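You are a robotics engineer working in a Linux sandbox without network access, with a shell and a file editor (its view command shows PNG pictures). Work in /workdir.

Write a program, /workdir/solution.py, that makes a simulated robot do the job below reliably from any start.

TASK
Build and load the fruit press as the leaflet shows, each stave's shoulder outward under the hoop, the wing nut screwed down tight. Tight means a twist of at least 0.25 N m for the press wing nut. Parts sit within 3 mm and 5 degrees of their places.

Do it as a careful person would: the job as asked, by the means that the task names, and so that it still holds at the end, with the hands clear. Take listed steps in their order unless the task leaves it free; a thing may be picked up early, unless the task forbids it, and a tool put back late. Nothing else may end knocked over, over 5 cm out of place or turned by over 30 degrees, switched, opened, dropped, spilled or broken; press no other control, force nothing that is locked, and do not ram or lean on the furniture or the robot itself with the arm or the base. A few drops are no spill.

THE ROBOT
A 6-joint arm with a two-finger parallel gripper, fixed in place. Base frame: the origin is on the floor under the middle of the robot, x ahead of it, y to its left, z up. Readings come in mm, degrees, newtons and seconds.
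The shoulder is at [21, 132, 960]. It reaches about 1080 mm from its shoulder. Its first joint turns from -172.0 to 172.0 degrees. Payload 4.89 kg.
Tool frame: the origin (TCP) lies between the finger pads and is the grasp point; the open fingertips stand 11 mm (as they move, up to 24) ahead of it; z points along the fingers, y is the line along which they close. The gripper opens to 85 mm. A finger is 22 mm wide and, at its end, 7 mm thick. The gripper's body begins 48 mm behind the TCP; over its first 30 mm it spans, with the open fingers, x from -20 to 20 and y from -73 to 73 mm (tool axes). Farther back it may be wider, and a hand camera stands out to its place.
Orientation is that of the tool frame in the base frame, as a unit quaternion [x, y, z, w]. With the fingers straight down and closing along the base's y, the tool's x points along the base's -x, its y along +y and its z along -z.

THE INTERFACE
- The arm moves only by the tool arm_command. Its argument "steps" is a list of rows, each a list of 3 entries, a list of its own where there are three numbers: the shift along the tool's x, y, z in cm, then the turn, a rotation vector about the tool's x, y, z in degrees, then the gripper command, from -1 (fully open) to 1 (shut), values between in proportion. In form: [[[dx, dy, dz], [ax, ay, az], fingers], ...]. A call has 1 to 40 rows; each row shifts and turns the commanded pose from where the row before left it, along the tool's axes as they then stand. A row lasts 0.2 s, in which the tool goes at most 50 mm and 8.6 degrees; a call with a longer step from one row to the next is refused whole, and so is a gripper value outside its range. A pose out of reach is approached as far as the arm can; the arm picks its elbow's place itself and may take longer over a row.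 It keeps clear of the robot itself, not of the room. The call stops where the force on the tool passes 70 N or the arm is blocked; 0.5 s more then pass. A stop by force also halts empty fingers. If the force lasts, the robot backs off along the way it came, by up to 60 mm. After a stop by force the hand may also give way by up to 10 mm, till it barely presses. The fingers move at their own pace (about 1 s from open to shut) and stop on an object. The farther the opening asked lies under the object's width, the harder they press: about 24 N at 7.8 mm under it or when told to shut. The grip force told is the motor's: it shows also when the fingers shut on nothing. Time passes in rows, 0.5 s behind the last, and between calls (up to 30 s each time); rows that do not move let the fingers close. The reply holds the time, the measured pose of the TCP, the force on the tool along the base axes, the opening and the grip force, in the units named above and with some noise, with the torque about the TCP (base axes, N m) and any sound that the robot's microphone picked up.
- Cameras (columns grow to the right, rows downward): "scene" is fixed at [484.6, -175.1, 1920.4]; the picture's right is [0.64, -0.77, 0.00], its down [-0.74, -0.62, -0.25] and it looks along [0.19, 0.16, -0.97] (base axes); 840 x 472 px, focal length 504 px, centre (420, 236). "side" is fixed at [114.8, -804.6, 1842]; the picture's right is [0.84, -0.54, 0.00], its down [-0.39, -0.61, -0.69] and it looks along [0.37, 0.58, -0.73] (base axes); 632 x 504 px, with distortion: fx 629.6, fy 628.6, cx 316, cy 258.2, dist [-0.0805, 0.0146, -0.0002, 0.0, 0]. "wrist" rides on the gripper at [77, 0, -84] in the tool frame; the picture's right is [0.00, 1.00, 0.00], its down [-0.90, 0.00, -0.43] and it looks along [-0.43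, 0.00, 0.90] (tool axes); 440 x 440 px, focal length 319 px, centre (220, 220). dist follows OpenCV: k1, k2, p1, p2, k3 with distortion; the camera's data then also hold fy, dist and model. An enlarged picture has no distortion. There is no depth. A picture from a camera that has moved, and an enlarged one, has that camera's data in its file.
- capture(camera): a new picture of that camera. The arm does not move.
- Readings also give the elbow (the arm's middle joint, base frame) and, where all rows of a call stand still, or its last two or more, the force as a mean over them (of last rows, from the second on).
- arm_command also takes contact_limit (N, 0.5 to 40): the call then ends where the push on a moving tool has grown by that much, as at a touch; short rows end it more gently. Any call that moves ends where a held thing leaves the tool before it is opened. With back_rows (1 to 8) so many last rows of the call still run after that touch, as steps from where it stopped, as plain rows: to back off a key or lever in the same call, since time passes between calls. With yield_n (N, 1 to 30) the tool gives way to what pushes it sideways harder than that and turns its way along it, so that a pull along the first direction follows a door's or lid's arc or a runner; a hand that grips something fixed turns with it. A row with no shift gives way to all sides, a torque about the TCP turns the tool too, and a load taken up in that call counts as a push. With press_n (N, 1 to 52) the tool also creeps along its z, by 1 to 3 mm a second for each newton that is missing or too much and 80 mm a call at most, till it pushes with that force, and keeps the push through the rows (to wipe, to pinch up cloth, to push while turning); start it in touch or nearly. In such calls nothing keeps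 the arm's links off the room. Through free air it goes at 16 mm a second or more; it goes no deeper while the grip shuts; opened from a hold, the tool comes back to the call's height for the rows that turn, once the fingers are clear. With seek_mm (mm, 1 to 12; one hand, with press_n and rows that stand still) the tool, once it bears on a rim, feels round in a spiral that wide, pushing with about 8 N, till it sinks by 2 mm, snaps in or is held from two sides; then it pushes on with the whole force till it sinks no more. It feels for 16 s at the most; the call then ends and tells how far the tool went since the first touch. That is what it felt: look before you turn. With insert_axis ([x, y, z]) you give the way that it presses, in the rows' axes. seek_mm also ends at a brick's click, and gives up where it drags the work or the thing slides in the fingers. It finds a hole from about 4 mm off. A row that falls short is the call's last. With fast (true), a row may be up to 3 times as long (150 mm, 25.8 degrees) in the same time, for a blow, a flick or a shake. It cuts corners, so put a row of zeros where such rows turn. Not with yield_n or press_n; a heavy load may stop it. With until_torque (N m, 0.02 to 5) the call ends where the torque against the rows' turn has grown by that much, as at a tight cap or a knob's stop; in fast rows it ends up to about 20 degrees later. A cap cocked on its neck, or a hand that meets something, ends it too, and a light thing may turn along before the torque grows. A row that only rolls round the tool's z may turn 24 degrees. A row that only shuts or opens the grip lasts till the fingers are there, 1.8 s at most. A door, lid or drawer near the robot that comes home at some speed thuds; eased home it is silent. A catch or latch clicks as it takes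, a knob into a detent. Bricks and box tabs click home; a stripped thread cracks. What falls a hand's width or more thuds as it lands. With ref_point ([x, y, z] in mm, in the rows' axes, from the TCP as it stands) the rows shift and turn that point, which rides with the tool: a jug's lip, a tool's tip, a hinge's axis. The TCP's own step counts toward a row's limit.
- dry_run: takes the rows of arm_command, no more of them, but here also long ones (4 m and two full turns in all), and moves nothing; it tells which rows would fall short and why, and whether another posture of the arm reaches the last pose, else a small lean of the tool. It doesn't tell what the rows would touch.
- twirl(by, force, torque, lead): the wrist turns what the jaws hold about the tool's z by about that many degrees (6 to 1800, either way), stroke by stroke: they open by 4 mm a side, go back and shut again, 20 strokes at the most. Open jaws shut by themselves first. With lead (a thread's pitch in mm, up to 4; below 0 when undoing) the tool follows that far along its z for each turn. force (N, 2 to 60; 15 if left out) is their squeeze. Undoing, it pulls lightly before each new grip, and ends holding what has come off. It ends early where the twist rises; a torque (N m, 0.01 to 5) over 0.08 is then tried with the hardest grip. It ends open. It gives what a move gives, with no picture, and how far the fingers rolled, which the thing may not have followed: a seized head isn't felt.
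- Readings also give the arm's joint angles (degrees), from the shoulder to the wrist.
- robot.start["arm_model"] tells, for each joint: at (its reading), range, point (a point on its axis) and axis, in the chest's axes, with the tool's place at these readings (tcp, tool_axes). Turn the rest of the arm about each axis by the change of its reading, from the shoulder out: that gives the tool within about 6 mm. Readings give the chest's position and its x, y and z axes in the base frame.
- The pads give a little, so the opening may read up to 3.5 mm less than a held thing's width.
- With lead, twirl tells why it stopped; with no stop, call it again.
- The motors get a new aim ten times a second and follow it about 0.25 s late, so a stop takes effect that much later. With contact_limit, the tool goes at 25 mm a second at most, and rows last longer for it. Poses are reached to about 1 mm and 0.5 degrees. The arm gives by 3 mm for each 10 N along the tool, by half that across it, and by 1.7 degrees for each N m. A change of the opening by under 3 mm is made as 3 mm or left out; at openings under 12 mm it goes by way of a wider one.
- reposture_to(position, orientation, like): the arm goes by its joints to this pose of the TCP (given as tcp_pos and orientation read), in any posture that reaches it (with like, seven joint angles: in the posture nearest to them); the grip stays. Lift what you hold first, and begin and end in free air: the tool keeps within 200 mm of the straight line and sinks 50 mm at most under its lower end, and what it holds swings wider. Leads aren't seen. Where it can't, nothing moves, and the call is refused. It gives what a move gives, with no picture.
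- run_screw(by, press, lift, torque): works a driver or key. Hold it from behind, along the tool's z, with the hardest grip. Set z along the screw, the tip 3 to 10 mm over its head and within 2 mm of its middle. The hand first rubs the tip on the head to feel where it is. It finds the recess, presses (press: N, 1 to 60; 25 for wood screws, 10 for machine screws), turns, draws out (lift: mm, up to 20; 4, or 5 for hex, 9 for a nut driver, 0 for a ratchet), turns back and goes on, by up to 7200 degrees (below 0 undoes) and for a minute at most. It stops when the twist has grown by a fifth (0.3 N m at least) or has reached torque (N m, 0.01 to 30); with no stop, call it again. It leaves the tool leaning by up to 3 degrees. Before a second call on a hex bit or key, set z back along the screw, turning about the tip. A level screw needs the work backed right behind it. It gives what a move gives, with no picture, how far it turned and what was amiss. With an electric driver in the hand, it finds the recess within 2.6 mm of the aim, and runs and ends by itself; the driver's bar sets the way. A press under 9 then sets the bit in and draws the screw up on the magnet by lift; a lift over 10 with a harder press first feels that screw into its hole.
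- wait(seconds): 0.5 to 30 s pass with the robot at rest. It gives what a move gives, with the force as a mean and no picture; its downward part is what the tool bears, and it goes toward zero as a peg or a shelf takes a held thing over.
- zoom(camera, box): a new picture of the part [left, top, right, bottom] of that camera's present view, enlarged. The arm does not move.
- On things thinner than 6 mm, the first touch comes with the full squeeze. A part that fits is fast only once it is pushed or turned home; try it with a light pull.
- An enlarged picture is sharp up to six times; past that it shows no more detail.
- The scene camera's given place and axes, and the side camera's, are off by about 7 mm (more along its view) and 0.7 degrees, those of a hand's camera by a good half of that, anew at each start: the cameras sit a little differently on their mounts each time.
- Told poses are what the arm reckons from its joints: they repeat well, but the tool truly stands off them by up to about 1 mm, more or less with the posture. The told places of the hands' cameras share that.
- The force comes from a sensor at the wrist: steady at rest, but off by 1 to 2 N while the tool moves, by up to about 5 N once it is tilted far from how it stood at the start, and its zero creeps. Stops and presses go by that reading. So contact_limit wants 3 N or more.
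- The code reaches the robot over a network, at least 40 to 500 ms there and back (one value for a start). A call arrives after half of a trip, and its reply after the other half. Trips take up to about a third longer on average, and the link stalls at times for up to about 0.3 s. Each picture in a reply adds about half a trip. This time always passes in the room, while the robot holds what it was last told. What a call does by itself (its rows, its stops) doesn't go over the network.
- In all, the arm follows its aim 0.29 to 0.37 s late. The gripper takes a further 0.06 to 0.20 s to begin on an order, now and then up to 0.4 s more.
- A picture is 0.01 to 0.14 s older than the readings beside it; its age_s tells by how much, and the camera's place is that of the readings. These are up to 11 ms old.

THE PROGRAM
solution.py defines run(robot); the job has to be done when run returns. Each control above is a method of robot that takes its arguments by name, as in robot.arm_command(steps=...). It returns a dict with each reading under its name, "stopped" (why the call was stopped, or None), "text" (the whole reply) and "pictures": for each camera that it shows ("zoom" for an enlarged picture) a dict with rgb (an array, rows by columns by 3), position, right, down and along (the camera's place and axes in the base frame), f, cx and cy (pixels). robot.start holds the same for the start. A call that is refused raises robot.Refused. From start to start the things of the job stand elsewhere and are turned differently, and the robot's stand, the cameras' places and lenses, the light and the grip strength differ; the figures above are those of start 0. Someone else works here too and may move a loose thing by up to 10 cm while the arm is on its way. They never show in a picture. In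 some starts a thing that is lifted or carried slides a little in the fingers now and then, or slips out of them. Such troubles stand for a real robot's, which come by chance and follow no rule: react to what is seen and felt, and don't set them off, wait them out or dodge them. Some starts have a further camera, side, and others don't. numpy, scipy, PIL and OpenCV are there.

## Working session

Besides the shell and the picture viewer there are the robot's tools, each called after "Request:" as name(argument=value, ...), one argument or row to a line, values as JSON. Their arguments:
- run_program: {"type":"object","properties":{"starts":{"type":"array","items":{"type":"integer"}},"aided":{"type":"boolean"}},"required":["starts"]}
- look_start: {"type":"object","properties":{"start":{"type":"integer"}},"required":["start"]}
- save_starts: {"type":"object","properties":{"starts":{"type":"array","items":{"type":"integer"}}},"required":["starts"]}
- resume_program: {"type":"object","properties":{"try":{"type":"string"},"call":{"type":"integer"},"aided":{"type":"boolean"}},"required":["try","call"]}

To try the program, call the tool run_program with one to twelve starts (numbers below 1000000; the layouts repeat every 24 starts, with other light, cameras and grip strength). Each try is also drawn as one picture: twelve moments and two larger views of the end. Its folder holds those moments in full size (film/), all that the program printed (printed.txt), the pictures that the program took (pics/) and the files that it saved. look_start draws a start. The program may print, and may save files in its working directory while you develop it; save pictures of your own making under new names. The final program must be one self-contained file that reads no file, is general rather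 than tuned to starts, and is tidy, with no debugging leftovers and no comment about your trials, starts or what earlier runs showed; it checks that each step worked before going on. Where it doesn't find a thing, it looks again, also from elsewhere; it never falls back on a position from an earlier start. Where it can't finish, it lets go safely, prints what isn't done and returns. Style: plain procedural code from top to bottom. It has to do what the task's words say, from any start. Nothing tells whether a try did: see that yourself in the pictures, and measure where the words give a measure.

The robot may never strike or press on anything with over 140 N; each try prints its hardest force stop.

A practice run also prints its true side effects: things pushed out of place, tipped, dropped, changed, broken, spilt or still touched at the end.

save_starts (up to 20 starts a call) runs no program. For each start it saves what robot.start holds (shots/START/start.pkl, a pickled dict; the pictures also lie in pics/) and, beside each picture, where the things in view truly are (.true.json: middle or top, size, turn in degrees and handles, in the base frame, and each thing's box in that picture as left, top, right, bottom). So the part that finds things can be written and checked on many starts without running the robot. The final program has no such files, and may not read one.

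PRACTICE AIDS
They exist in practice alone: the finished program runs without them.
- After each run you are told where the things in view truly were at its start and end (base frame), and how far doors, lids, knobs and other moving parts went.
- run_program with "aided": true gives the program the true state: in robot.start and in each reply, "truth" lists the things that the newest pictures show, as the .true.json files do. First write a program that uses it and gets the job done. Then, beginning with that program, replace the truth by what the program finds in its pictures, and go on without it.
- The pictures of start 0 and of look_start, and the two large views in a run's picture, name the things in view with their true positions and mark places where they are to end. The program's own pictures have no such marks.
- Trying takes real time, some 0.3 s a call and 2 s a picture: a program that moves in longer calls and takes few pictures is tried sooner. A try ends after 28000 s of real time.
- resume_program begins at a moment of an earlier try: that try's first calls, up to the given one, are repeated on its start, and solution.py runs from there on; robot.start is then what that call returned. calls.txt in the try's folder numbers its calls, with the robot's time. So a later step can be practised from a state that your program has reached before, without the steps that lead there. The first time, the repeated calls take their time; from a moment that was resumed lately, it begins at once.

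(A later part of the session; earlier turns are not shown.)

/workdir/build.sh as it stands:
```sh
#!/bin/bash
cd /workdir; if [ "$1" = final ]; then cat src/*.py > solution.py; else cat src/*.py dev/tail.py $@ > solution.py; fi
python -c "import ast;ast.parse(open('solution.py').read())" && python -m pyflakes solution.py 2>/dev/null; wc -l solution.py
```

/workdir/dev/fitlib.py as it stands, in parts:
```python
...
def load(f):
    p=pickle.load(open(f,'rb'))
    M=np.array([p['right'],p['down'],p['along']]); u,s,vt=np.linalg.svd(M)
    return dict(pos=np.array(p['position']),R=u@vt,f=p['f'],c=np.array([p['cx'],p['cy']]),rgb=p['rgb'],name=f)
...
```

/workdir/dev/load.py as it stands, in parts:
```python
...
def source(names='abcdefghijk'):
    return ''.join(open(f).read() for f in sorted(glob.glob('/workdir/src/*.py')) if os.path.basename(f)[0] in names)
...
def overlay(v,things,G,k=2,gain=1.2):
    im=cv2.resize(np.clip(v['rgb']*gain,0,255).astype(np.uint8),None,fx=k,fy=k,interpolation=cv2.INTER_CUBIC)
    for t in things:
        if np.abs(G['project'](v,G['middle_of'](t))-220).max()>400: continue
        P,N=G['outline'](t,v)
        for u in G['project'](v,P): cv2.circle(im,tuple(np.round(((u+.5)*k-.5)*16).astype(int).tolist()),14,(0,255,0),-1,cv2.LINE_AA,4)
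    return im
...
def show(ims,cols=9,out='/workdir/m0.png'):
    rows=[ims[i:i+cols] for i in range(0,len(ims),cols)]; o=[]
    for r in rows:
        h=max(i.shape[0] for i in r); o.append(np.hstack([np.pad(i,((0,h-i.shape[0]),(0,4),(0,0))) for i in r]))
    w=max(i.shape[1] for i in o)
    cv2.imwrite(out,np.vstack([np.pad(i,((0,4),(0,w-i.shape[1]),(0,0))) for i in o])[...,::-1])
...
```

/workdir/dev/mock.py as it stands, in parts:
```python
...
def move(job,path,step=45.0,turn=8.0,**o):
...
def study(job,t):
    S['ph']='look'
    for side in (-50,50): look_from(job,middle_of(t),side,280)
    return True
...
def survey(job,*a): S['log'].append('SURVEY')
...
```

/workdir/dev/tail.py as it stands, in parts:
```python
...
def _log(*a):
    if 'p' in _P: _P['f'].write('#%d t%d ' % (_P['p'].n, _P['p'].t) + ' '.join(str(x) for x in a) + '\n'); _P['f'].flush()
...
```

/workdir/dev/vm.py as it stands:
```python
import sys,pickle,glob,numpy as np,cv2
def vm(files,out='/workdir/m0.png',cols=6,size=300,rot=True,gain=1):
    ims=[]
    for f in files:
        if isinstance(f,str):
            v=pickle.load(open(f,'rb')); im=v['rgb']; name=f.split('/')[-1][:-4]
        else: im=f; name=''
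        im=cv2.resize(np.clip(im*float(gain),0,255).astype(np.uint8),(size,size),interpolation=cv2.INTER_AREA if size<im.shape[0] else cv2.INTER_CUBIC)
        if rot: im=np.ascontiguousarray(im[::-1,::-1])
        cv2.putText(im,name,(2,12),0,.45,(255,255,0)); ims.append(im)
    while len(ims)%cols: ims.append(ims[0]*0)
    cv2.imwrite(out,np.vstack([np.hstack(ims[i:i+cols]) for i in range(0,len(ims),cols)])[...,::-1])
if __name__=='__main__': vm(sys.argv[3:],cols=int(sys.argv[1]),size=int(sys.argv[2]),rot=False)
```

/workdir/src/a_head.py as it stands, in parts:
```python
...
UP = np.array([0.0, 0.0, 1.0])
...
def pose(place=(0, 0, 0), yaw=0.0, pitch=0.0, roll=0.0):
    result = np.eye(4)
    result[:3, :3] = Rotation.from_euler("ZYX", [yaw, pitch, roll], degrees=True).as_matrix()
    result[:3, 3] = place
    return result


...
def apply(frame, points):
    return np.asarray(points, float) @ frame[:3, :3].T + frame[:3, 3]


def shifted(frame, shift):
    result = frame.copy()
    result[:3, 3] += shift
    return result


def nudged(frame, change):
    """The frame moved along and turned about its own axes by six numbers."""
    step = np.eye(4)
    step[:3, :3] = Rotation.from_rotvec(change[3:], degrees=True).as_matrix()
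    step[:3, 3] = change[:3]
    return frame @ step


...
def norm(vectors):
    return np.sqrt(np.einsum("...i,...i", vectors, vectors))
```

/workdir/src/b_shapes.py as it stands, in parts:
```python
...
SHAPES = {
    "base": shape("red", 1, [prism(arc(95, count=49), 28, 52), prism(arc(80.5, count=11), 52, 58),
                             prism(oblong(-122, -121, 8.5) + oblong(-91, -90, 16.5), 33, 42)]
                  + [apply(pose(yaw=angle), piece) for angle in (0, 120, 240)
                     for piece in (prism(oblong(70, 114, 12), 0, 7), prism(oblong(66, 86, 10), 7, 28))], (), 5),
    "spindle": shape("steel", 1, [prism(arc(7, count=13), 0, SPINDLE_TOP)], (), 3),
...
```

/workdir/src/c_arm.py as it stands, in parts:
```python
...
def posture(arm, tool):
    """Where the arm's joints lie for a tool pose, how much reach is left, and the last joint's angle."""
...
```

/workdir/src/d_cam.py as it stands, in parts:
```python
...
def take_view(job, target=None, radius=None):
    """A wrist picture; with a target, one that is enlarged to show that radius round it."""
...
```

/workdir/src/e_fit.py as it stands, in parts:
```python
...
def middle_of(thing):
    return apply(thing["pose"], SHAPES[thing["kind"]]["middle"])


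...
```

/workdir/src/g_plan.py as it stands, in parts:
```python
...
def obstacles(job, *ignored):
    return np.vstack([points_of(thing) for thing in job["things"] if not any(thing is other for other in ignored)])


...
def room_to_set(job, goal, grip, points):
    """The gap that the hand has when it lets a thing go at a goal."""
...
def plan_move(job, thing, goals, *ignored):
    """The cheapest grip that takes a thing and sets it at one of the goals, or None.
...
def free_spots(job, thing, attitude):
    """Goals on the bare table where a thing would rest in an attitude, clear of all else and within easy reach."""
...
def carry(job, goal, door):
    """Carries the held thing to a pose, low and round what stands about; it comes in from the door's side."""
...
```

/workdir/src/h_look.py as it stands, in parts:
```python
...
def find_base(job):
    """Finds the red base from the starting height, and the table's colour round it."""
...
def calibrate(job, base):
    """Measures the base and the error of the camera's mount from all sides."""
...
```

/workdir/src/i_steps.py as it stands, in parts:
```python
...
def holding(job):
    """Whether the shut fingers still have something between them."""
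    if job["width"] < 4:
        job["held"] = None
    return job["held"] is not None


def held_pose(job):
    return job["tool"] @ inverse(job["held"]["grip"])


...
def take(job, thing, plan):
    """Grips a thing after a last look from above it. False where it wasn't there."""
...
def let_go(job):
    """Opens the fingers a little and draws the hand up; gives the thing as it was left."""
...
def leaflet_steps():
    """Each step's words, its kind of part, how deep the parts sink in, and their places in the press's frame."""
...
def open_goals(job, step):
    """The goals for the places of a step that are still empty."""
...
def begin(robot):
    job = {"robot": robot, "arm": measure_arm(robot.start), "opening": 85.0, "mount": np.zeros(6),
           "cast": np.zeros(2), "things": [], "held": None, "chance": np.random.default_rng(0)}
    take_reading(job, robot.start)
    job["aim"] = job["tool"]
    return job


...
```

Request:
run_program(
  starts=[24,27],
  aided=true,
)

```text
start 24: the program ran to its end; ended at 1807 s after 730 calls; force stops 0; side effects: none; picture: runs/016_start24/film.png
truly, at the start (base frame, mm): oak stave middle [899.0, -43.0, 792.0], turned -165.0 degrees; oak stave middle [1042.0, 223.0, 792.0], turned 26.0 degrees; oak stave middle [627.0, 238.0, 792.0], turned -121.0 degrees; oak stave middle [741.0, 394.0, 792.0], turned -116.0 degrees; oak stave middle [951.0, 198.0, 792.0], turned -75.0 degrees; oak stave middle [685.0, 235.0, 792.0], turned 98.0 degrees; oak stave middle [599.0, 295.0, 792.0], turned -109.0 degrees; oak stave middle [890.0, 425.0, 792.0], turned -161.0 degrees; oak stave middle [589.0, 352.0, 792.0], turned 65.0 degrees; oak stave middle [948.0, -17.0, 792.0], turned 33.0 degrees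; pulp bundle middle [624.0, 27.0, 771.0], turned 57.0 degrees; half-moon board middle [698.0, 309.0, 747.0], turned -98.0 degrees; pulp bundle middle [655.0, 130.0, 771.0], turned 116.0 degrees; half-moon board middle [669.0, 455.0, 747.0], turned -172.0 degrees; press block middle [616.0, -421.0, 751.0], turned 158.0 degrees; press block middle [599.0, -81.0, 751.0], turned 13.0 degrees
truly, at the end (base frame, mm): oak stave middle [821.0, -69.0, 834.0], turned -18.0 degrees; oak stave middle [760.0, -114.0, 835.0], turned -90.0 degrees; oak stave middle [760.0, 13.0, 835.0], turned 90.0 degrees; oak stave middle [699.0, -70.0, 834.0], turned -162.0 degrees; oak stave middle [797.0, -102.0, 834.0], turned -54.0 degrees; oak stave middle [797.0, 1.0, 835.0], turned 54.0 degrees; oak stave middle [722.0, 2.0, 835.0], turned 126.0 degrees; oak stave middle [723.0, -101.0, 835.0], turned -126.0 degrees; oak stave middle [699.0, -30.0, 834.0], turned 163.0 degrees; oak stave middle [821.0, -31.0, 835.0], turned 18.0 degrees; pulp bundle middle [760.0, -19.0, 813.0], turned 90.0 degrees; half-moon board middle [761.0, -81.0, 851.0], turned -90.0 degrees; pulp bundle middle [759.0, -79.0, 813.0], turned -90.0 degrees; half-moon board middle [761.0, -19.0, 851.0], turned 90.0 degrees; press block middle [761.0, -29.0, 891.0], turned -180.0 degrees; press block middle [738.0, -49.0, 869.0], turned 90.0 degrees
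The press is built and tight.

start 27: the program ran to its end; ended at 1440 s after 546 calls; force stops 0; side effects: none; picture: runs/016_start27/film.png
truly, at the start (base frame, mm): oak stave middle [804.0, 394.0, 792.0], turned -142.0 degrees; oak stave middle [757.0, -61.0, 792.0], turned 126.0 degrees; oak stave middle [483.0, 59.0, 792.0], turned 162.0 degrees; oak stave middle [816.0, 307.0, 792.0], turned 6.0 degrees; oak stave middle [650.0, 360.0, 792.0], turned 171.0 degrees; oak stave middle [488.0, 414.0, 792.0], turned 70.0 degrees; oak stave middle [614.0, 431.0, 792.0], turned -122.0 degrees; oak stave middle [530.0, 25.0, 792.0], turned 116.0 degrees; oak stave middle [710.0, 127.0, 792.0], turned 45.0 degrees; oak stave middle [773.0, 121.0, 792.0], turned 10.0 degrees; pulp bundle middle [569.0, -141.0, 771.0], turned -173.0 degrees; half-moon board middle [587.0, 313.0, 747.0], turned 15.0 degrees; pulp bundle middle [661.0, 564.0, 771.0], turned 119.0 degrees; half-moon board middle [896.0, 440.0, 747.0], turned 76.0 degrees; press block middle [744.0, -118.0, 751.0], turned -18.0 degrees; press block middle [602.0, -474.0, 751.0], turned -23.0 degrees
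truly, at the end (base frame, mm): oak stave middle [599.0, -20.0, 834.0], turned -162.0 degrees; oak stave middle [720.0, -20.0, 834.0], turned -18.0 degrees; oak stave middle [600.0, 20.0, 834.0], turned 162.0 degrees; oak stave middle [623.0, 52.0, 834.0], turned 126.0 degrees; oak stave middle [660.0, 64.0, 834.0], turned 90.0 degrees; oak stave middle [660.0, -64.0, 834.0], turned -90.0 degrees; oak stave middle [623.0, -51.0, 834.0], turned -126.0 degrees; oak stave middle [697.0, -52.0, 834.0], turned -54.0 degrees; oak stave middle [721.0, 20.0, 834.0], turned 18.0 degrees; oak stave middle [697.0, 52.0, 835.0], turned 54.0 degrees; pulp bundle middle [660.0, -29.0, 813.0], turned -89.0 degrees; half-moon board middle [660.0, 30.0, 851.0], turned 90.0 degrees; pulp bundle middle [662.0, 30.0, 813.0], turned 90.0 degrees; half-moon board middle [661.0, -31.0, 851.0], turned -89.0 degrees; press block middle [681.0, 0.0, 869.0], turned -90.0 degrees; press block middle [660.0, 22.0, 891.0], turned 0.0 degrees
The press is built and tight.
```

```bash
cd /workdir; ./lg 016_start24 'CHECK False|TAKE F|make|STEP|!!|fallen|aside|USED|nut|tight|screw|surv|lower F|carry F' 220; echo; ./lg 016_start27 'CHECK False|TAKE F|make|STEP|!!|fallen|aside|USED|nut|tight|screw|surv|lower F|carry F' 220
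```

```text
#42 survey 20s  ba48 sp0 le60 ra79 bo88 pu95 pu95 bo92 st92 st91 st82 st90 st89 st84 st88 st85 st90 st92 bl88 bl95 bl88 bl82 wi90 ho63
#54 held 0.57>0.90 [0.7 4.3 0.9][-0.2 -0. 4.6] w 39.6 (([0. , -0.1, 0.8]), 0) USED
#62 CHECK False pulp bundle [0.3 -2.7 -0.5][-1.4 0.3 0.1] s0.93
#80 CHECK False pulp bundle [1.7 0.5 -0.2][-0.2 0.8 0.1] s0.94
#118 STEP the pulp bundles True
#159 STEP the boards True
#219 held 0.36>0.69 [-0.9 -0.1 4.5][2.6 -0.1 -3.7] w 10.0 (([-0.2, -0.3, 0.7]), 1) USED
#221 lower False [0.4 0.9 13.6]
#223 held 0.61>0.68 [-1. 1.2 2.][-0.4 0.6 -1.1] w 10.0 (([0.9, -3.3, -3.8]), 4) USED
#225 lower False [-0.6 1.2 15.7]
#228 lower False [0.1 0.1 17.2]
#230 lower False [-0.4 -5.6 21.4]
#233 lower False [-1.1 -0.4 22.6]
#236 lower False [0.7 -0.2 22.5]
#239 lower False [-0.5 0.9 17.1]
#241 lower False [-0.2 -3.3 22.7]
#245 held 0.31>0.98 [1.1 6.8 -2.7][-1.2 -0.1 9.1] w 10.0 (([1.3, -3.2, -5.6]), 10) USED
#249 put_aside stave [774.3 -209.6 743.3][0.2 0.2 0.2] s0.50
#293 held 0.46>0.73 [1. 4.2 3.4][0.8 -0.6 4.9] w 10.0 (([-0.4, -0.2, 1.3]), 0) USED
#295 lower False [-0. 0.2 20.]
#297 held 0.70>0.74 [-0.1 1.1 1.4][0.9 -0.2 1.3] w 10.0 (([-1.2, -0. , -1.8]), 5) USED
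#299 lower False [0.2 -0.1 21.4]
#302 lower False [-0.1 -0.1 20.9]
#305 lower False [0.1 -0.2 21.5]
#308 lower False [1. -0.1 21.2]
#311 lower False [-0.9 -0.6 21.1]
#314 lower False [0.3 -0.4 13.5]
#316 lower False [0.4 7. 19.7]
#321 held 0.65>0.98 [-1.5 -3. -1.][-0.1 0.9 -3.3] w 10.0 (([-0.1, 2. , -2.9]), 4) USED
#325 put_aside stave [679.1 190.2 743.8][-0. 0.1 0.] s0.50
#338 held 0.20>0.69 [1.2 2.1 2.9][1.7 -0.3 3.5] w 10.0 (([0.6, -0.1, 1.]), 0) USED
#340 lower False [-0.1 -0.3 19.6]
#342 held 0.64>0.73 [0.6 3.6 1.1][0.9 -0.4 2.9] w 10.0 (([-0.7, 0.7, -1.5]), 4) USED
#344 lower False [0.1 -0.2 20.3]
#347 lower False [-0.4 0.3 20.]
#350 lower False [0. 0.3 20.2]
#353 lower False [0.7 -0.5 20.3]
#356 lower False [-0.7 0.6 20.2]
#359 lower False [0.2 0.4 15.3]
#362 lower False [0.6 0.1 20.7]
#367 held 0.67>0.98 [-1.1 -4.4 0.5][-0.5 0.6 -3.6] w 10.0 (([0. , 0.6, -2.6]), 5) USED
#371 put_aside stave [680.1 190.4 744.3][-0.2 -0.3 -0.3] s0.50
#433 make_way 1s stave [1041.7 223.2 740.][27.7 0. 0.] s0.90 True
#440 TAKE False stave [1041.7 223.2 740.][27.7 0. 0.] s0.90 grip [-1.8 9.5 99.5][-90. -45. -180.] w10 o45 c20.7 -> [679.3 190.3 740.][0. 0. 0.] w 44.9
#444 make_way 1s stave [889.6 424.4 740.][-161. -0. -0.] s0.96 True
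#477 make_way 1s stave [1039.3 223.2 740.][58.2 0. -0.] s0.92 True
#485 held 0.14>0.83 [0. -3.7 0.4][0.1 0.1 -1.6] w 10.0 (([1. , -0. , 1.3]), 0) USED
#514 STEP the staves True
#526 held 0.30>0.91 [-2.6 0.6 4.5][0.5 -1.8 -0.] w 16.0 [] USED
#534 STEP the hoop True
#554 CHECK False block [1.1 1.3 -1.4][0.4 0.1 0.9] s0.88
#578 STEP the lower blocks True
#611 held 0.58>0.83 [-1.6 -0.5 1.6][0. 2.7 -0.1] w 22.0 (([1.2, -0.2, 1.4]), 1) USED
#619 CHECK False block [1.7 0.1 -1.9][0.1 -0.1 0.6] s0.84
#637 STEP the upper blocks True
#646 TAKE True wing nut [632.2 -203.3 740.][-22.7 -0. -0.] s0.92 grip [-0. 0. 34.1][-180. 0. -180.] w36 o58 c3.1 -> 0 w 36.0
[945.7 0.00]#654 start_nut True
[945.2 0.05][944.6 0.02][943.7 0.04][942.8 0.05][941.8 0.04][940.4 0.02][939.5 0.03][938.9 0.03][937.5 -0.02][936.4 -0.04][936.2 -0.11]#727 tighten True 936.1 [0.05, 0.2, 0.48]
#729 screw_down True
#729 STEP the wing nut True

#42 survey 20s  ba46 sp0 le65 ra78 pu91 pu85 bo85 bo80 st84 st81 st83 st84 st83 st92 st85 st85 st79 st87 bl88 bl85 bl86 bl84 wi88 ho60
#75 held 0.26>0.86 [-0.2 1.6 -1.2][-4. 0. 2.7] w 38.8 (([-1. , -0.6, 0.3]), 3) USED
#83 STEP the pulp bundles True
#107 make_way 1s board [896.3 440.4 739.8][75.6 -0. -0.] s0.87 True
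#115 held 0.44>0.71 [0.8 -0.7 -0.8][0.1 -0. 0.3] w 42.8 (([0.7, -0. , -0.1]), 0) USED
#134 held 0.31>0.61 [0.2 -1.1 -1.3][0.3 -0.6 0.5] w 43.2 (([0.1, -0.1, -0.3]), 0) USED
#142 STEP the boards True
#234 held 0.40>0.73 [0.3 2.3 3.8][-2.9 -0.3 -1.3] w 10.0 (([0.9, 0.3, 1.4]), 0) USED
#236 lower False [0.3 -0.2 22.2]
#238 held 0.69>0.72 [-0.2 0.8 3.7][-0.4 -0.1 -0.3] w 10.0 (([1.2, -3.1, -2.4]), 1) USED
#240 lower False [-0.1 -0.7 25.8]
#243 lower False [0.5 0.2 25.9]
#246 lower False [-0.9 0.2 22.8]
#249 lower False [-0.1 0. 25.8]
#252 lower False [-0.5 0. 25.7]
#255 lower False [0.5 0.1 25.8]
#258 lower False [0.2 -0.6 25.2]
#266 put_aside stave [579.9 200.3 747.5][-0.1 -0.1 -0.2] s0.50
#343 held 0.46>0.76 [0.4 -2.2 0.6][1.6 -0.4 2.2] w 10.0 (([0.2, -0.1, -1.9]), 0) USED
#355 STEP the staves True
#376 STEP the hoop True
#408 held 0.49>0.91 [-1.8 0.8 3.7][-0.1 3.2 -0.1] w 22.0 [] USED
#416 STEP the lower blocks True
#428 held 0.50>0.81 [2. -0.7 3.7][0.7 -4.4 -0.] w 22.0 [] USED
#456 STEP the upper blocks True
#465 TAKE True wing nut [463.1 -124.1 739.8][-61.6 -0. -0.] s0.86 grip [-0. 0. 34.1][-0. 0. 180.] w36 o58 c2.9 -> 0 w 36.0
[945.3 0.04]#473 start_nut True
[943.7 0.05][942.7 0.06][941.3 0.05][940.3 0.06][939.2 0.06][938.6 0.05][937.5 0.04][936.5 0.05][935.3 0.04][934.2 0.04][933.2 -0.09]#543 tighten True 933.1 [-0.07, -0.04, 0.43]
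#545 screw_down True
#545 STEP the wing nut True
```

View /workdir/runs/016_start24/film.png

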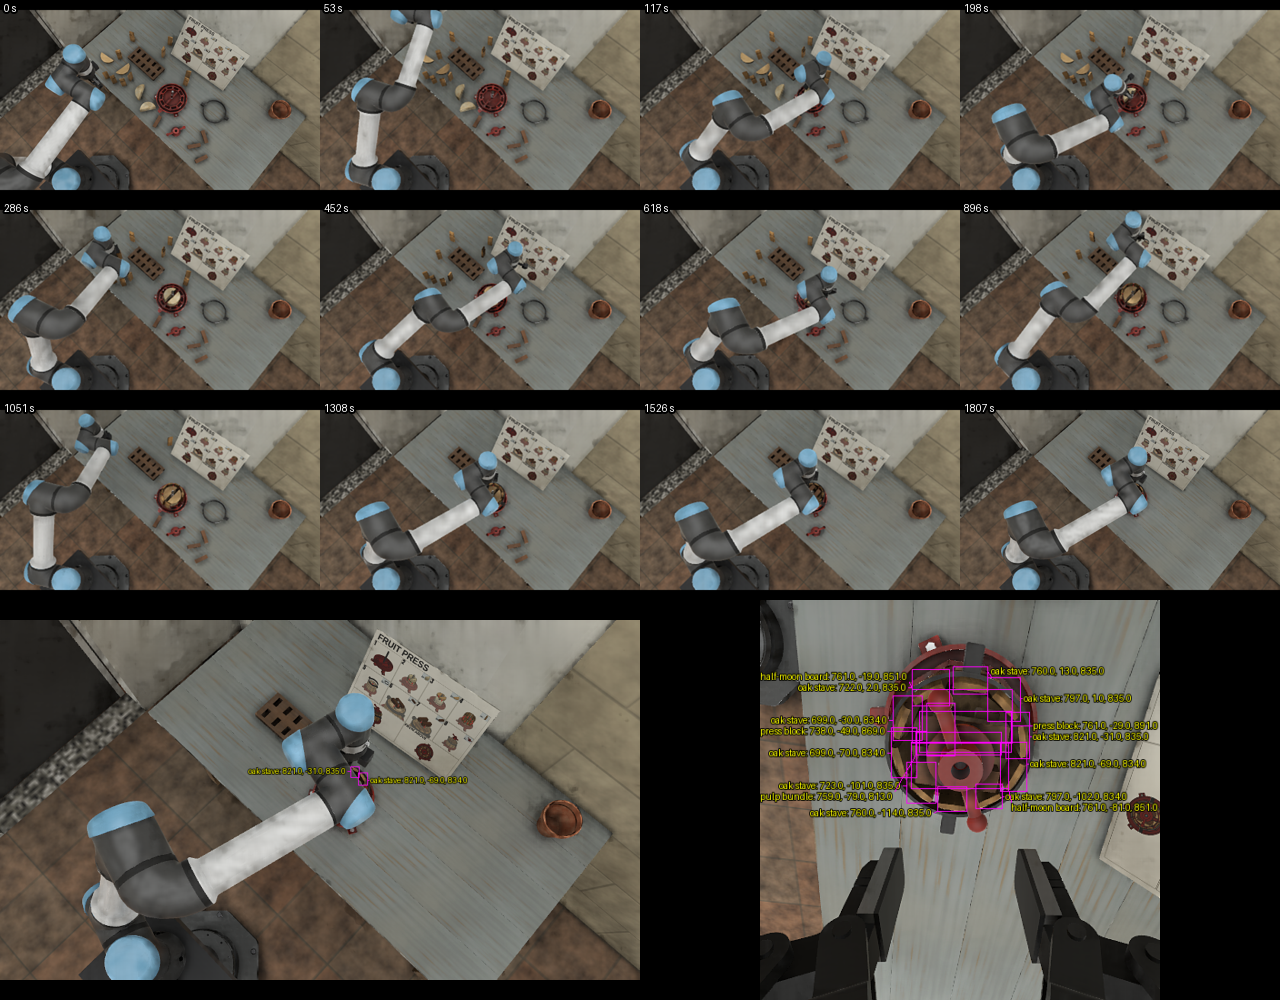

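```bash
cd /workdir/dev && ./../lg 016_start24 'held' 130 | head -50 | cut -c1-110; cat > t6.py <<'E'
from load import *
exec(source()); G=globals(); ims=[]
d=glob.glob('/workdir/runs/%s*'%sys.argv[1])[0]
for n in sys.argv[2:]:
    v=pickle.load(open(d+'/v%04d.pkl'%int(n),'rb')); job=v['job']
    t={'kind':job['held']['kind'],'pose':held_pose(job)}
    ims.append(overlay(v,[t],G,2)[120:760,240:640] if t['kind']=='stave' else overlay(v,[t],G,2)[120:760,140:740])
show(ims,5)
E
python t6.py 016_start24 219 293 338 485 54
```

```text
#54 held 0.57>0.90 [0.7 4.3 0.9][-0.2 -0. 4.6] w 39.6 (([0. , -0.1, 0.8]), 0) USED
#110 held 0.72>0.92 [-0.1 -3.8 1.][0.2 0. -4.1] w 40.0 (([0.1, -0.1, 0.8]), 0) 
#130 held 0.40>0.46 [0.1 -0.2 -1.1][-0.1 0.2 -0.6] w 43.6 (([-0.4, 1.4, 0.]), 0) 
#151 held 0.63>0.75 [-0.3 0.9 -1.5][0.2 -0. 0.6] w 43.2 (([0.1, -0.9, -0.6]), 0) 
#171 held 0.84>0.93 [-0.4 -1.9 4.5][0.3 0.1 1.8] w 10.0 (([0.6, 0.3, 1.4]), 0) 
#187 held 0.63>0.72 [0.1 -1.8 2.9][1.1 -0.2 1.5] w 10.0 (([0.7, -0.7, 0.6]), 0) 
#203 held 0.72>0.93 [0.1 3.1 8.4][0.2 -0.3 -3.5] w 10.0 (([0.4, -0.5, 0.7]), 0) 
#219 held 0.36>0.69 [-0.9 -0.1 4.5][2.6 -0.1 -3.7] w 10.0 (([-0.2, -0.3, 0.7]), 1) USED
#223 held 0.61>0.68 [-1. 1.2 2.][-0.4 0.6 -1.1] w 10.0 (([0.9, -3.3, -3.8]), 4) USED
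#245 held 0.31>0.98 [1.1 6.8 -2.7][-1.2 -0.1 9.1] w 10.0 (([1.3, -3.2, -5.6]), 10) USED
#261 held 0.70>0.75 [-0.6 1. 1.2][-1. 0. -1.3] w 10.0 (([0.9, 0.2, 0.4]), 0) 
#277 held 0.65>0.74 [0.5 -0.5 2.4][0.7 -0.4 2.1] w 10.0 (([-0.6, -0.5, 1.5]), 0) 
#293 held 0.46>0.73 [1. 4.2 3.4][0.8 -0.6 4.9] w 10.0 (([-0.4, -0.2, 1.3]), 0) USED
#297 held 0.70>0.74 [-0.1 1.1 1.4][0.9 -0.2 1.3] w 10.0 (([-1.2, -0. , -1.8]), 5) USED
#321 held 0.65>0.98 [-1.5 -3. -1.][-0.1 0.9 -3.3] w 10.0 (([-0.1, 2. , -2.9]), 4) USED
#338 held 0.20>0.69 [1.2 2.1 2.9][1.7 -0.3 3.5] w 10.0 (([0.6, -0.1, 1.]), 0) USED
#342 held 0.64>0.73 [0.6 3.6 1.1][0.9 -0.4 2.9] w 10.0 (([-0.7, 0.7, -1.5]), 4) USED
#367 held 0.67>0.98 [-1.1 -4.4 0.5][-0.5 0.6 -3.6] w 10.0 (([0. , 0.6, -2.6]), 5) USED
#384 held 0.62>0.74 [0.8 4.6 3.2][0.4 -0.5 5.2] w 10.0 (([-0.3, -0.2, 0.9]), 0) 
#405 held 0.59>0.72 [0.9 4.4 3.8][0.4 -0.6 5.5] w 10.0 (([-0.5, -0.3, 1.2]), 0) 
#421 held 0.64>0.65 [-0.1 -1. 1.5][0.7 -0. -0.6] w 10.0 (([-0.2, 0.9, 1.3]), 0) 
#452 held 0.82>0.93 [-0.6 0.5 -1.6][1. -0.6 0.2] w 30.0 (([-0.5, -0.6, 0.3]), 0) 
#469 held 0.56>0.68 [-0.8 -2.1 3.7][1.2 -0.2 1.6] w 10.0 (([-0.8, -0.2, 1.]), 0) 
#485 held 0.14>0.83 [0. -3.7 0.4][0.1 0.1 -1.6] w 10.0 (([1. , -0. , 1.3]), 0) USED
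#502 held 0.61>0.68 [0.5 -1.4 5.3][1.3 -0.4 -4.7] w 10.0 (([-0.1, 0.1, 1.4]), 0) 
#526 held 0.30>0.91 [-2.6 0.6 4.5][0.5 -1.8 -0.] w 16.0 [] USED
#546 held 0.58>0.49 [0.6 -1. -1.1][-1.5 -1. 0.5] w 22.0 (([0.9, -0.5, 0.4]), 0) 
#570 held 0.48>0.61 [-0.5 -0.2 -0.9][-0.4 -1.1 0.1] w 22.0 [] 
#590 held 0.50>0.70 [-1.8 -0.1 2.3][1. 4.8 0.2] w 22.0 [] 
#611 held 0.58>0.83 [-1.6 -0.5 1.6][0. 2.7 -0.1] w 22.0 (([1.2, -0.2, 1.4]), 1) USED
#649 held 0.82>0.83 [-1. -0.2 0.5][-0.2 1.3 -0.2] w 36.0 [] 
```

View /workdir/m0.png

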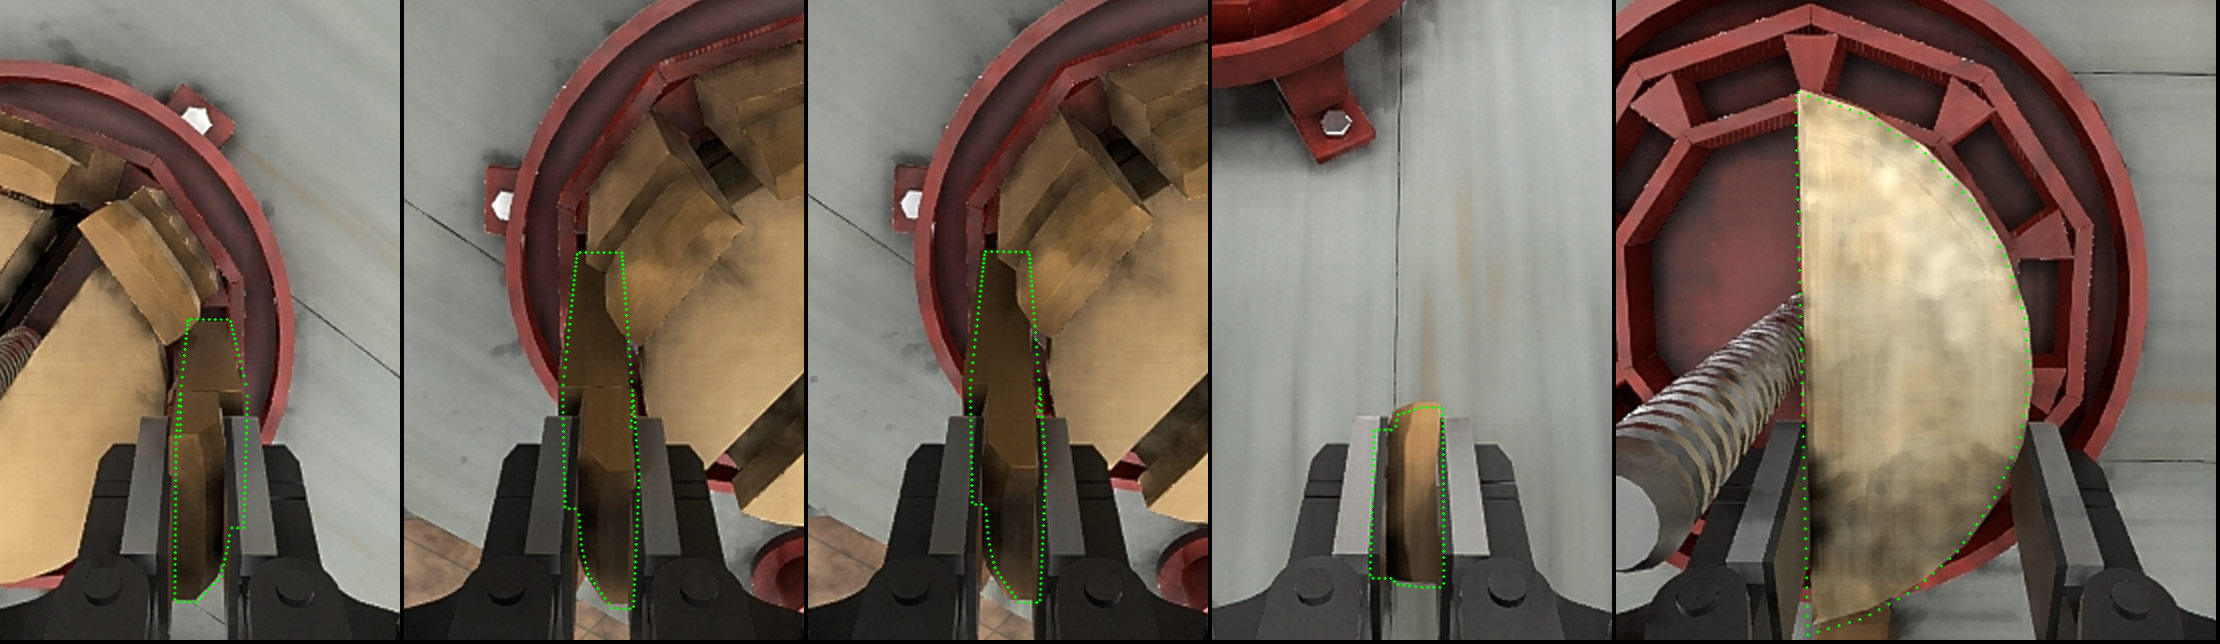

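```bash
cd /workdir && cat > dev/x_hand.py <<'E'
def _test(robot):
    job = begin(robot); calibrate(job, find_base(job)); survey(job)
    steps = {s[1]: s for s in leaflet_steps()}
    def shot(tag):
        k = SHAPES[job['held']['kind']]
        v = take_view(job, apply(held_pose(job), k['middle']), k['radius'] + 15); _log('SHOT', tag, job['held']['kind'], v['n'])
    for name in ('stave', 'stave', 'stave', 'pulp bundle', 'board', 'block', 'hoop', 'wing nut'):
        thing = min((t for t in job['things'] if t['kind'] == name and not t.get('moves')), key=lambda t: norm(middle_of(t) - job['press'][:3, 3]))
        if not study(job, thing): continue
        plan = plan_move(job, thing, open_goals(job, steps[name]))
        if not plan or not take(job, thing, plan): continue
        shot('R')
        g = plan['goal']
        carry(job, shifted(g['pose'], (g['entry'] + 25) * UP + g.get('door', 0)), 0)
        if not holding(job): continue
        shot('C')
        t = {'kind': name, 'pose': held_pose(job)}; pts = obstacles(job)
        spot = next(s for s in free_spots(job, t, pose()) if room_to_set(job, s, job['held'], pts) > 15)
        carry(job, shifted(spot['pose'], 22 * UP), 0)
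        if not holding(job): continue
        shot('C'); top = job['aim']
        for ang, f in ((6, 12), (-8, 30)):
            move(job, [nudged(top, [0, 0, 0, 0, ang, 0])]); move(job, [shifted(job['aim'], -32 * UP)], step=4, contact_limit=f)
            move(job, [shifted(job['aim'], 10 * UP), top]); 
            if not holding(job): break
            shot('S')
            r = posture(job['arm'], top)['roll']; move(job, [shifted(top, 110 * UP), nudged(shifted(top, 110 * UP), [0, 0, 0, 0, 0, -90 * np.sign(r)])]); shot('S2'); move(job, [shifted(top, 110 * UP), top])
        if holding(job):
            move(job, [shifted(job['aim'], -40 * UP)], step=4, contact_limit=8); let_go(job)
E
./build.sh dev/x_hand.py
```

```text
1678 solution.py
```

Request:
run_program(
  starts=[29,26],
  aided=true,
)

```text
start 29: the program ran to its end; ended at 763 s after 285 calls; force stops 0; side effects: none; picture: runs/017_start29/film.png
truly, at the start (base frame, mm): oak stave middle [799.0, -69.0, 792.0], turned -88.0 degrees; oak stave middle [607.0, -4.0, 798.0], turned -149.0 degrees; oak stave middle [779.0, -16.0, 792.0], turned 80.0 degrees; oak stave middle [626.0, 252.0, 792.0], turned 0.0 degrees; oak stave middle [473.0, 127.0, 792.0], turned 109.0 degrees; oak stave middle [587.0, 108.0, 792.0], turned -142.0 degrees; oak stave middle [748.0, 392.0, 792.0], turned -55.0 degrees; oak stave middle [617.0, 193.0, 792.0], turned -116.0 degrees; oak stave middle [657.0, 411.0, 792.0], turned 64.0 degrees; oak stave middle [638.0, 66.0, 792.0], turned 138.0 degrees; pulp bundle middle [512.0, -12.0, 771.0], turned 156.0 degrees; half-moon board middle [860.0, 322.0, 747.0], turned 139.0 degrees; pulp bundle middle [509.0, 251.0, 771.0], turned 111.0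 degrees; half-moon board middle [522.0, 404.0, 747.0], turned -16.0 degrees; press block middle [684.0, -281.0, 751.0], turned 7.0 degrees; press block middle [778.0, -187.0, 751.0], turned -171.0 degrees
truly, at the end (base frame, mm): oak stave middle [811.0, -283.0, 793.0], turned 0.0 degrees; oak stave middle [576.0, -403.0, 793.0], turned 0.0 degrees; oak stave middle [810.0, 20.0, 793.0], turned 0.0 degrees; oak stave middle [626.0, 252.0, 792.0], turned 0.0 degrees; oak stave middle [473.0, 127.0, 792.0], turned 109.0 degrees; oak stave middle [587.0, 108.0, 792.0], turned -142.0 degrees; oak stave middle [748.0, 392.0, 792.0], turned -55.0 degrees; oak stave middle [617.0, 193.0, 792.0], turned -116.0 degrees; oak stave middle [657.0, 411.0, 792.0], turned 64.0 degrees; oak stave middle [638.0, 66.0, 792.0], turned 138.0 degrees; pulp bundle middle [704.0, 502.0, 771.0], turned 1.0 degrees; half-moon board middle [600.0, 495.0, 747.0], turned 43.0 degrees; pulp bundle middle [509.0, 251.0, 771.0], turned 111.0 degrees; half-moon board middle [522.0, 404.0, 747.0], turned -16.0 degrees; press block middle [684.0, -281.0, 751.0], turned 7.0 degrees; press block middle [798.0, -205.0, 751.0], turned -135.0 degrees

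start 26: the program crashed; ended at 624 s after 249 calls; force stops 0; side effects: fp hoop is still touched; picture: runs/017_start26/film.png
truly, at the start (base frame, mm): oak stave middle [695.0, 253.0, 792.0], turned -61.0 degrees; oak stave middle [646.0, 65.0, 792.0], turned -177.0 degrees; oak stave middle [940.0, 337.0, 792.0], turned -91.0 degrees; oak stave middle [877.0, 52.0, 792.0], turned -171.0 degrees; oak stave middle [805.0, 442.0, 792.0], turned -174.0 degrees; oak stave middle [628.0, 252.0, 792.0], turned -71.0 degrees; oak stave middle [941.0, 289.0, 792.0], turned 137.0 degrees; oak stave middle [906.0, -63.0, 792.0], turned 171.0 degrees; oak stave middle [845.0, 127.0, 792.0], turned 162.0 degrees; oak stave middle [864.0, 420.0, 792.0], turned -105.0 degrees; pulp bundle middle [593.0, 2.0, 771.0], turned -98.0 degrees; half-moon board middle [629.0, 349.0, 747.0], turned -93.0 degrees; pulp bundle middle [665.0, 183.0, 771.0], turned 93.0 degrees; half-moon board middle [649.0, 500.0, 747.0], turned 153.0 degrees; press block middle [774.0, -178.0, 751.0], turned 145.0 degrees; press block middle [580.0, -398.0, 751.0], turned 59.0 degrees
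truly, at the end (base frame, mm): oak stave middle [695.0, 253.0, 792.0], turned -61.0 degrees; oak stave middle [674.0, -185.0, 793.0], turned 0.0 degrees; oak stave middle [940.0, 337.0, 792.0], turned -91.0 degrees; oak stave middle [804.0, -314.0, 793.0], turned 0.0 degrees; oak stave middle [805.0, 442.0, 792.0], turned -174.0 degrees; oak stave middle [628.0, 252.0, 792.0], turned -71.0 degrees; oak stave middle [941.0, 289.0, 792.0], turned 137.0 degrees; oak stave middle [906.0, -63.0, 792.0], turned 171.0 degrees; oak stave middle [715.0, 430.0, 793.0], turned 0.0 degrees; oak stave middle [864.0, 420.0, 792.0], turned -105.0 degrees; pulp bundle middle [621.0, -105.0, 771.0], turned -1.0 degrees; half-moon board middle [624.0, 87.0, 747.0], turned -76.0 degrees; pulp bundle middle [665.0, 183.0, 771.0], turned 93.0 degrees; half-moon board middle [649.0, 500.0, 747.0], turned 153.0 degrees; press block middle [770.0, -195.0, 751.0], turned 180.0 degrees; press block middle [580.0, -398.0, 751.0], turned 59.0 degrees
Traceback (most recent call last):
  File "solution.py", line 1648, in run
    try: (globals().get('_test') or _run)(_P['p'])
         ~~~~~~~~~~~~~~~~~~~~~~~~~~~~~~~~^^^^^^^^^
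  File "solution.py", line 1667, in _test
    spot = next(s for s in free_spots(job, t, pose()) if room_to_set(job, s, job['held'], pts) > 15)
StopIteration
```

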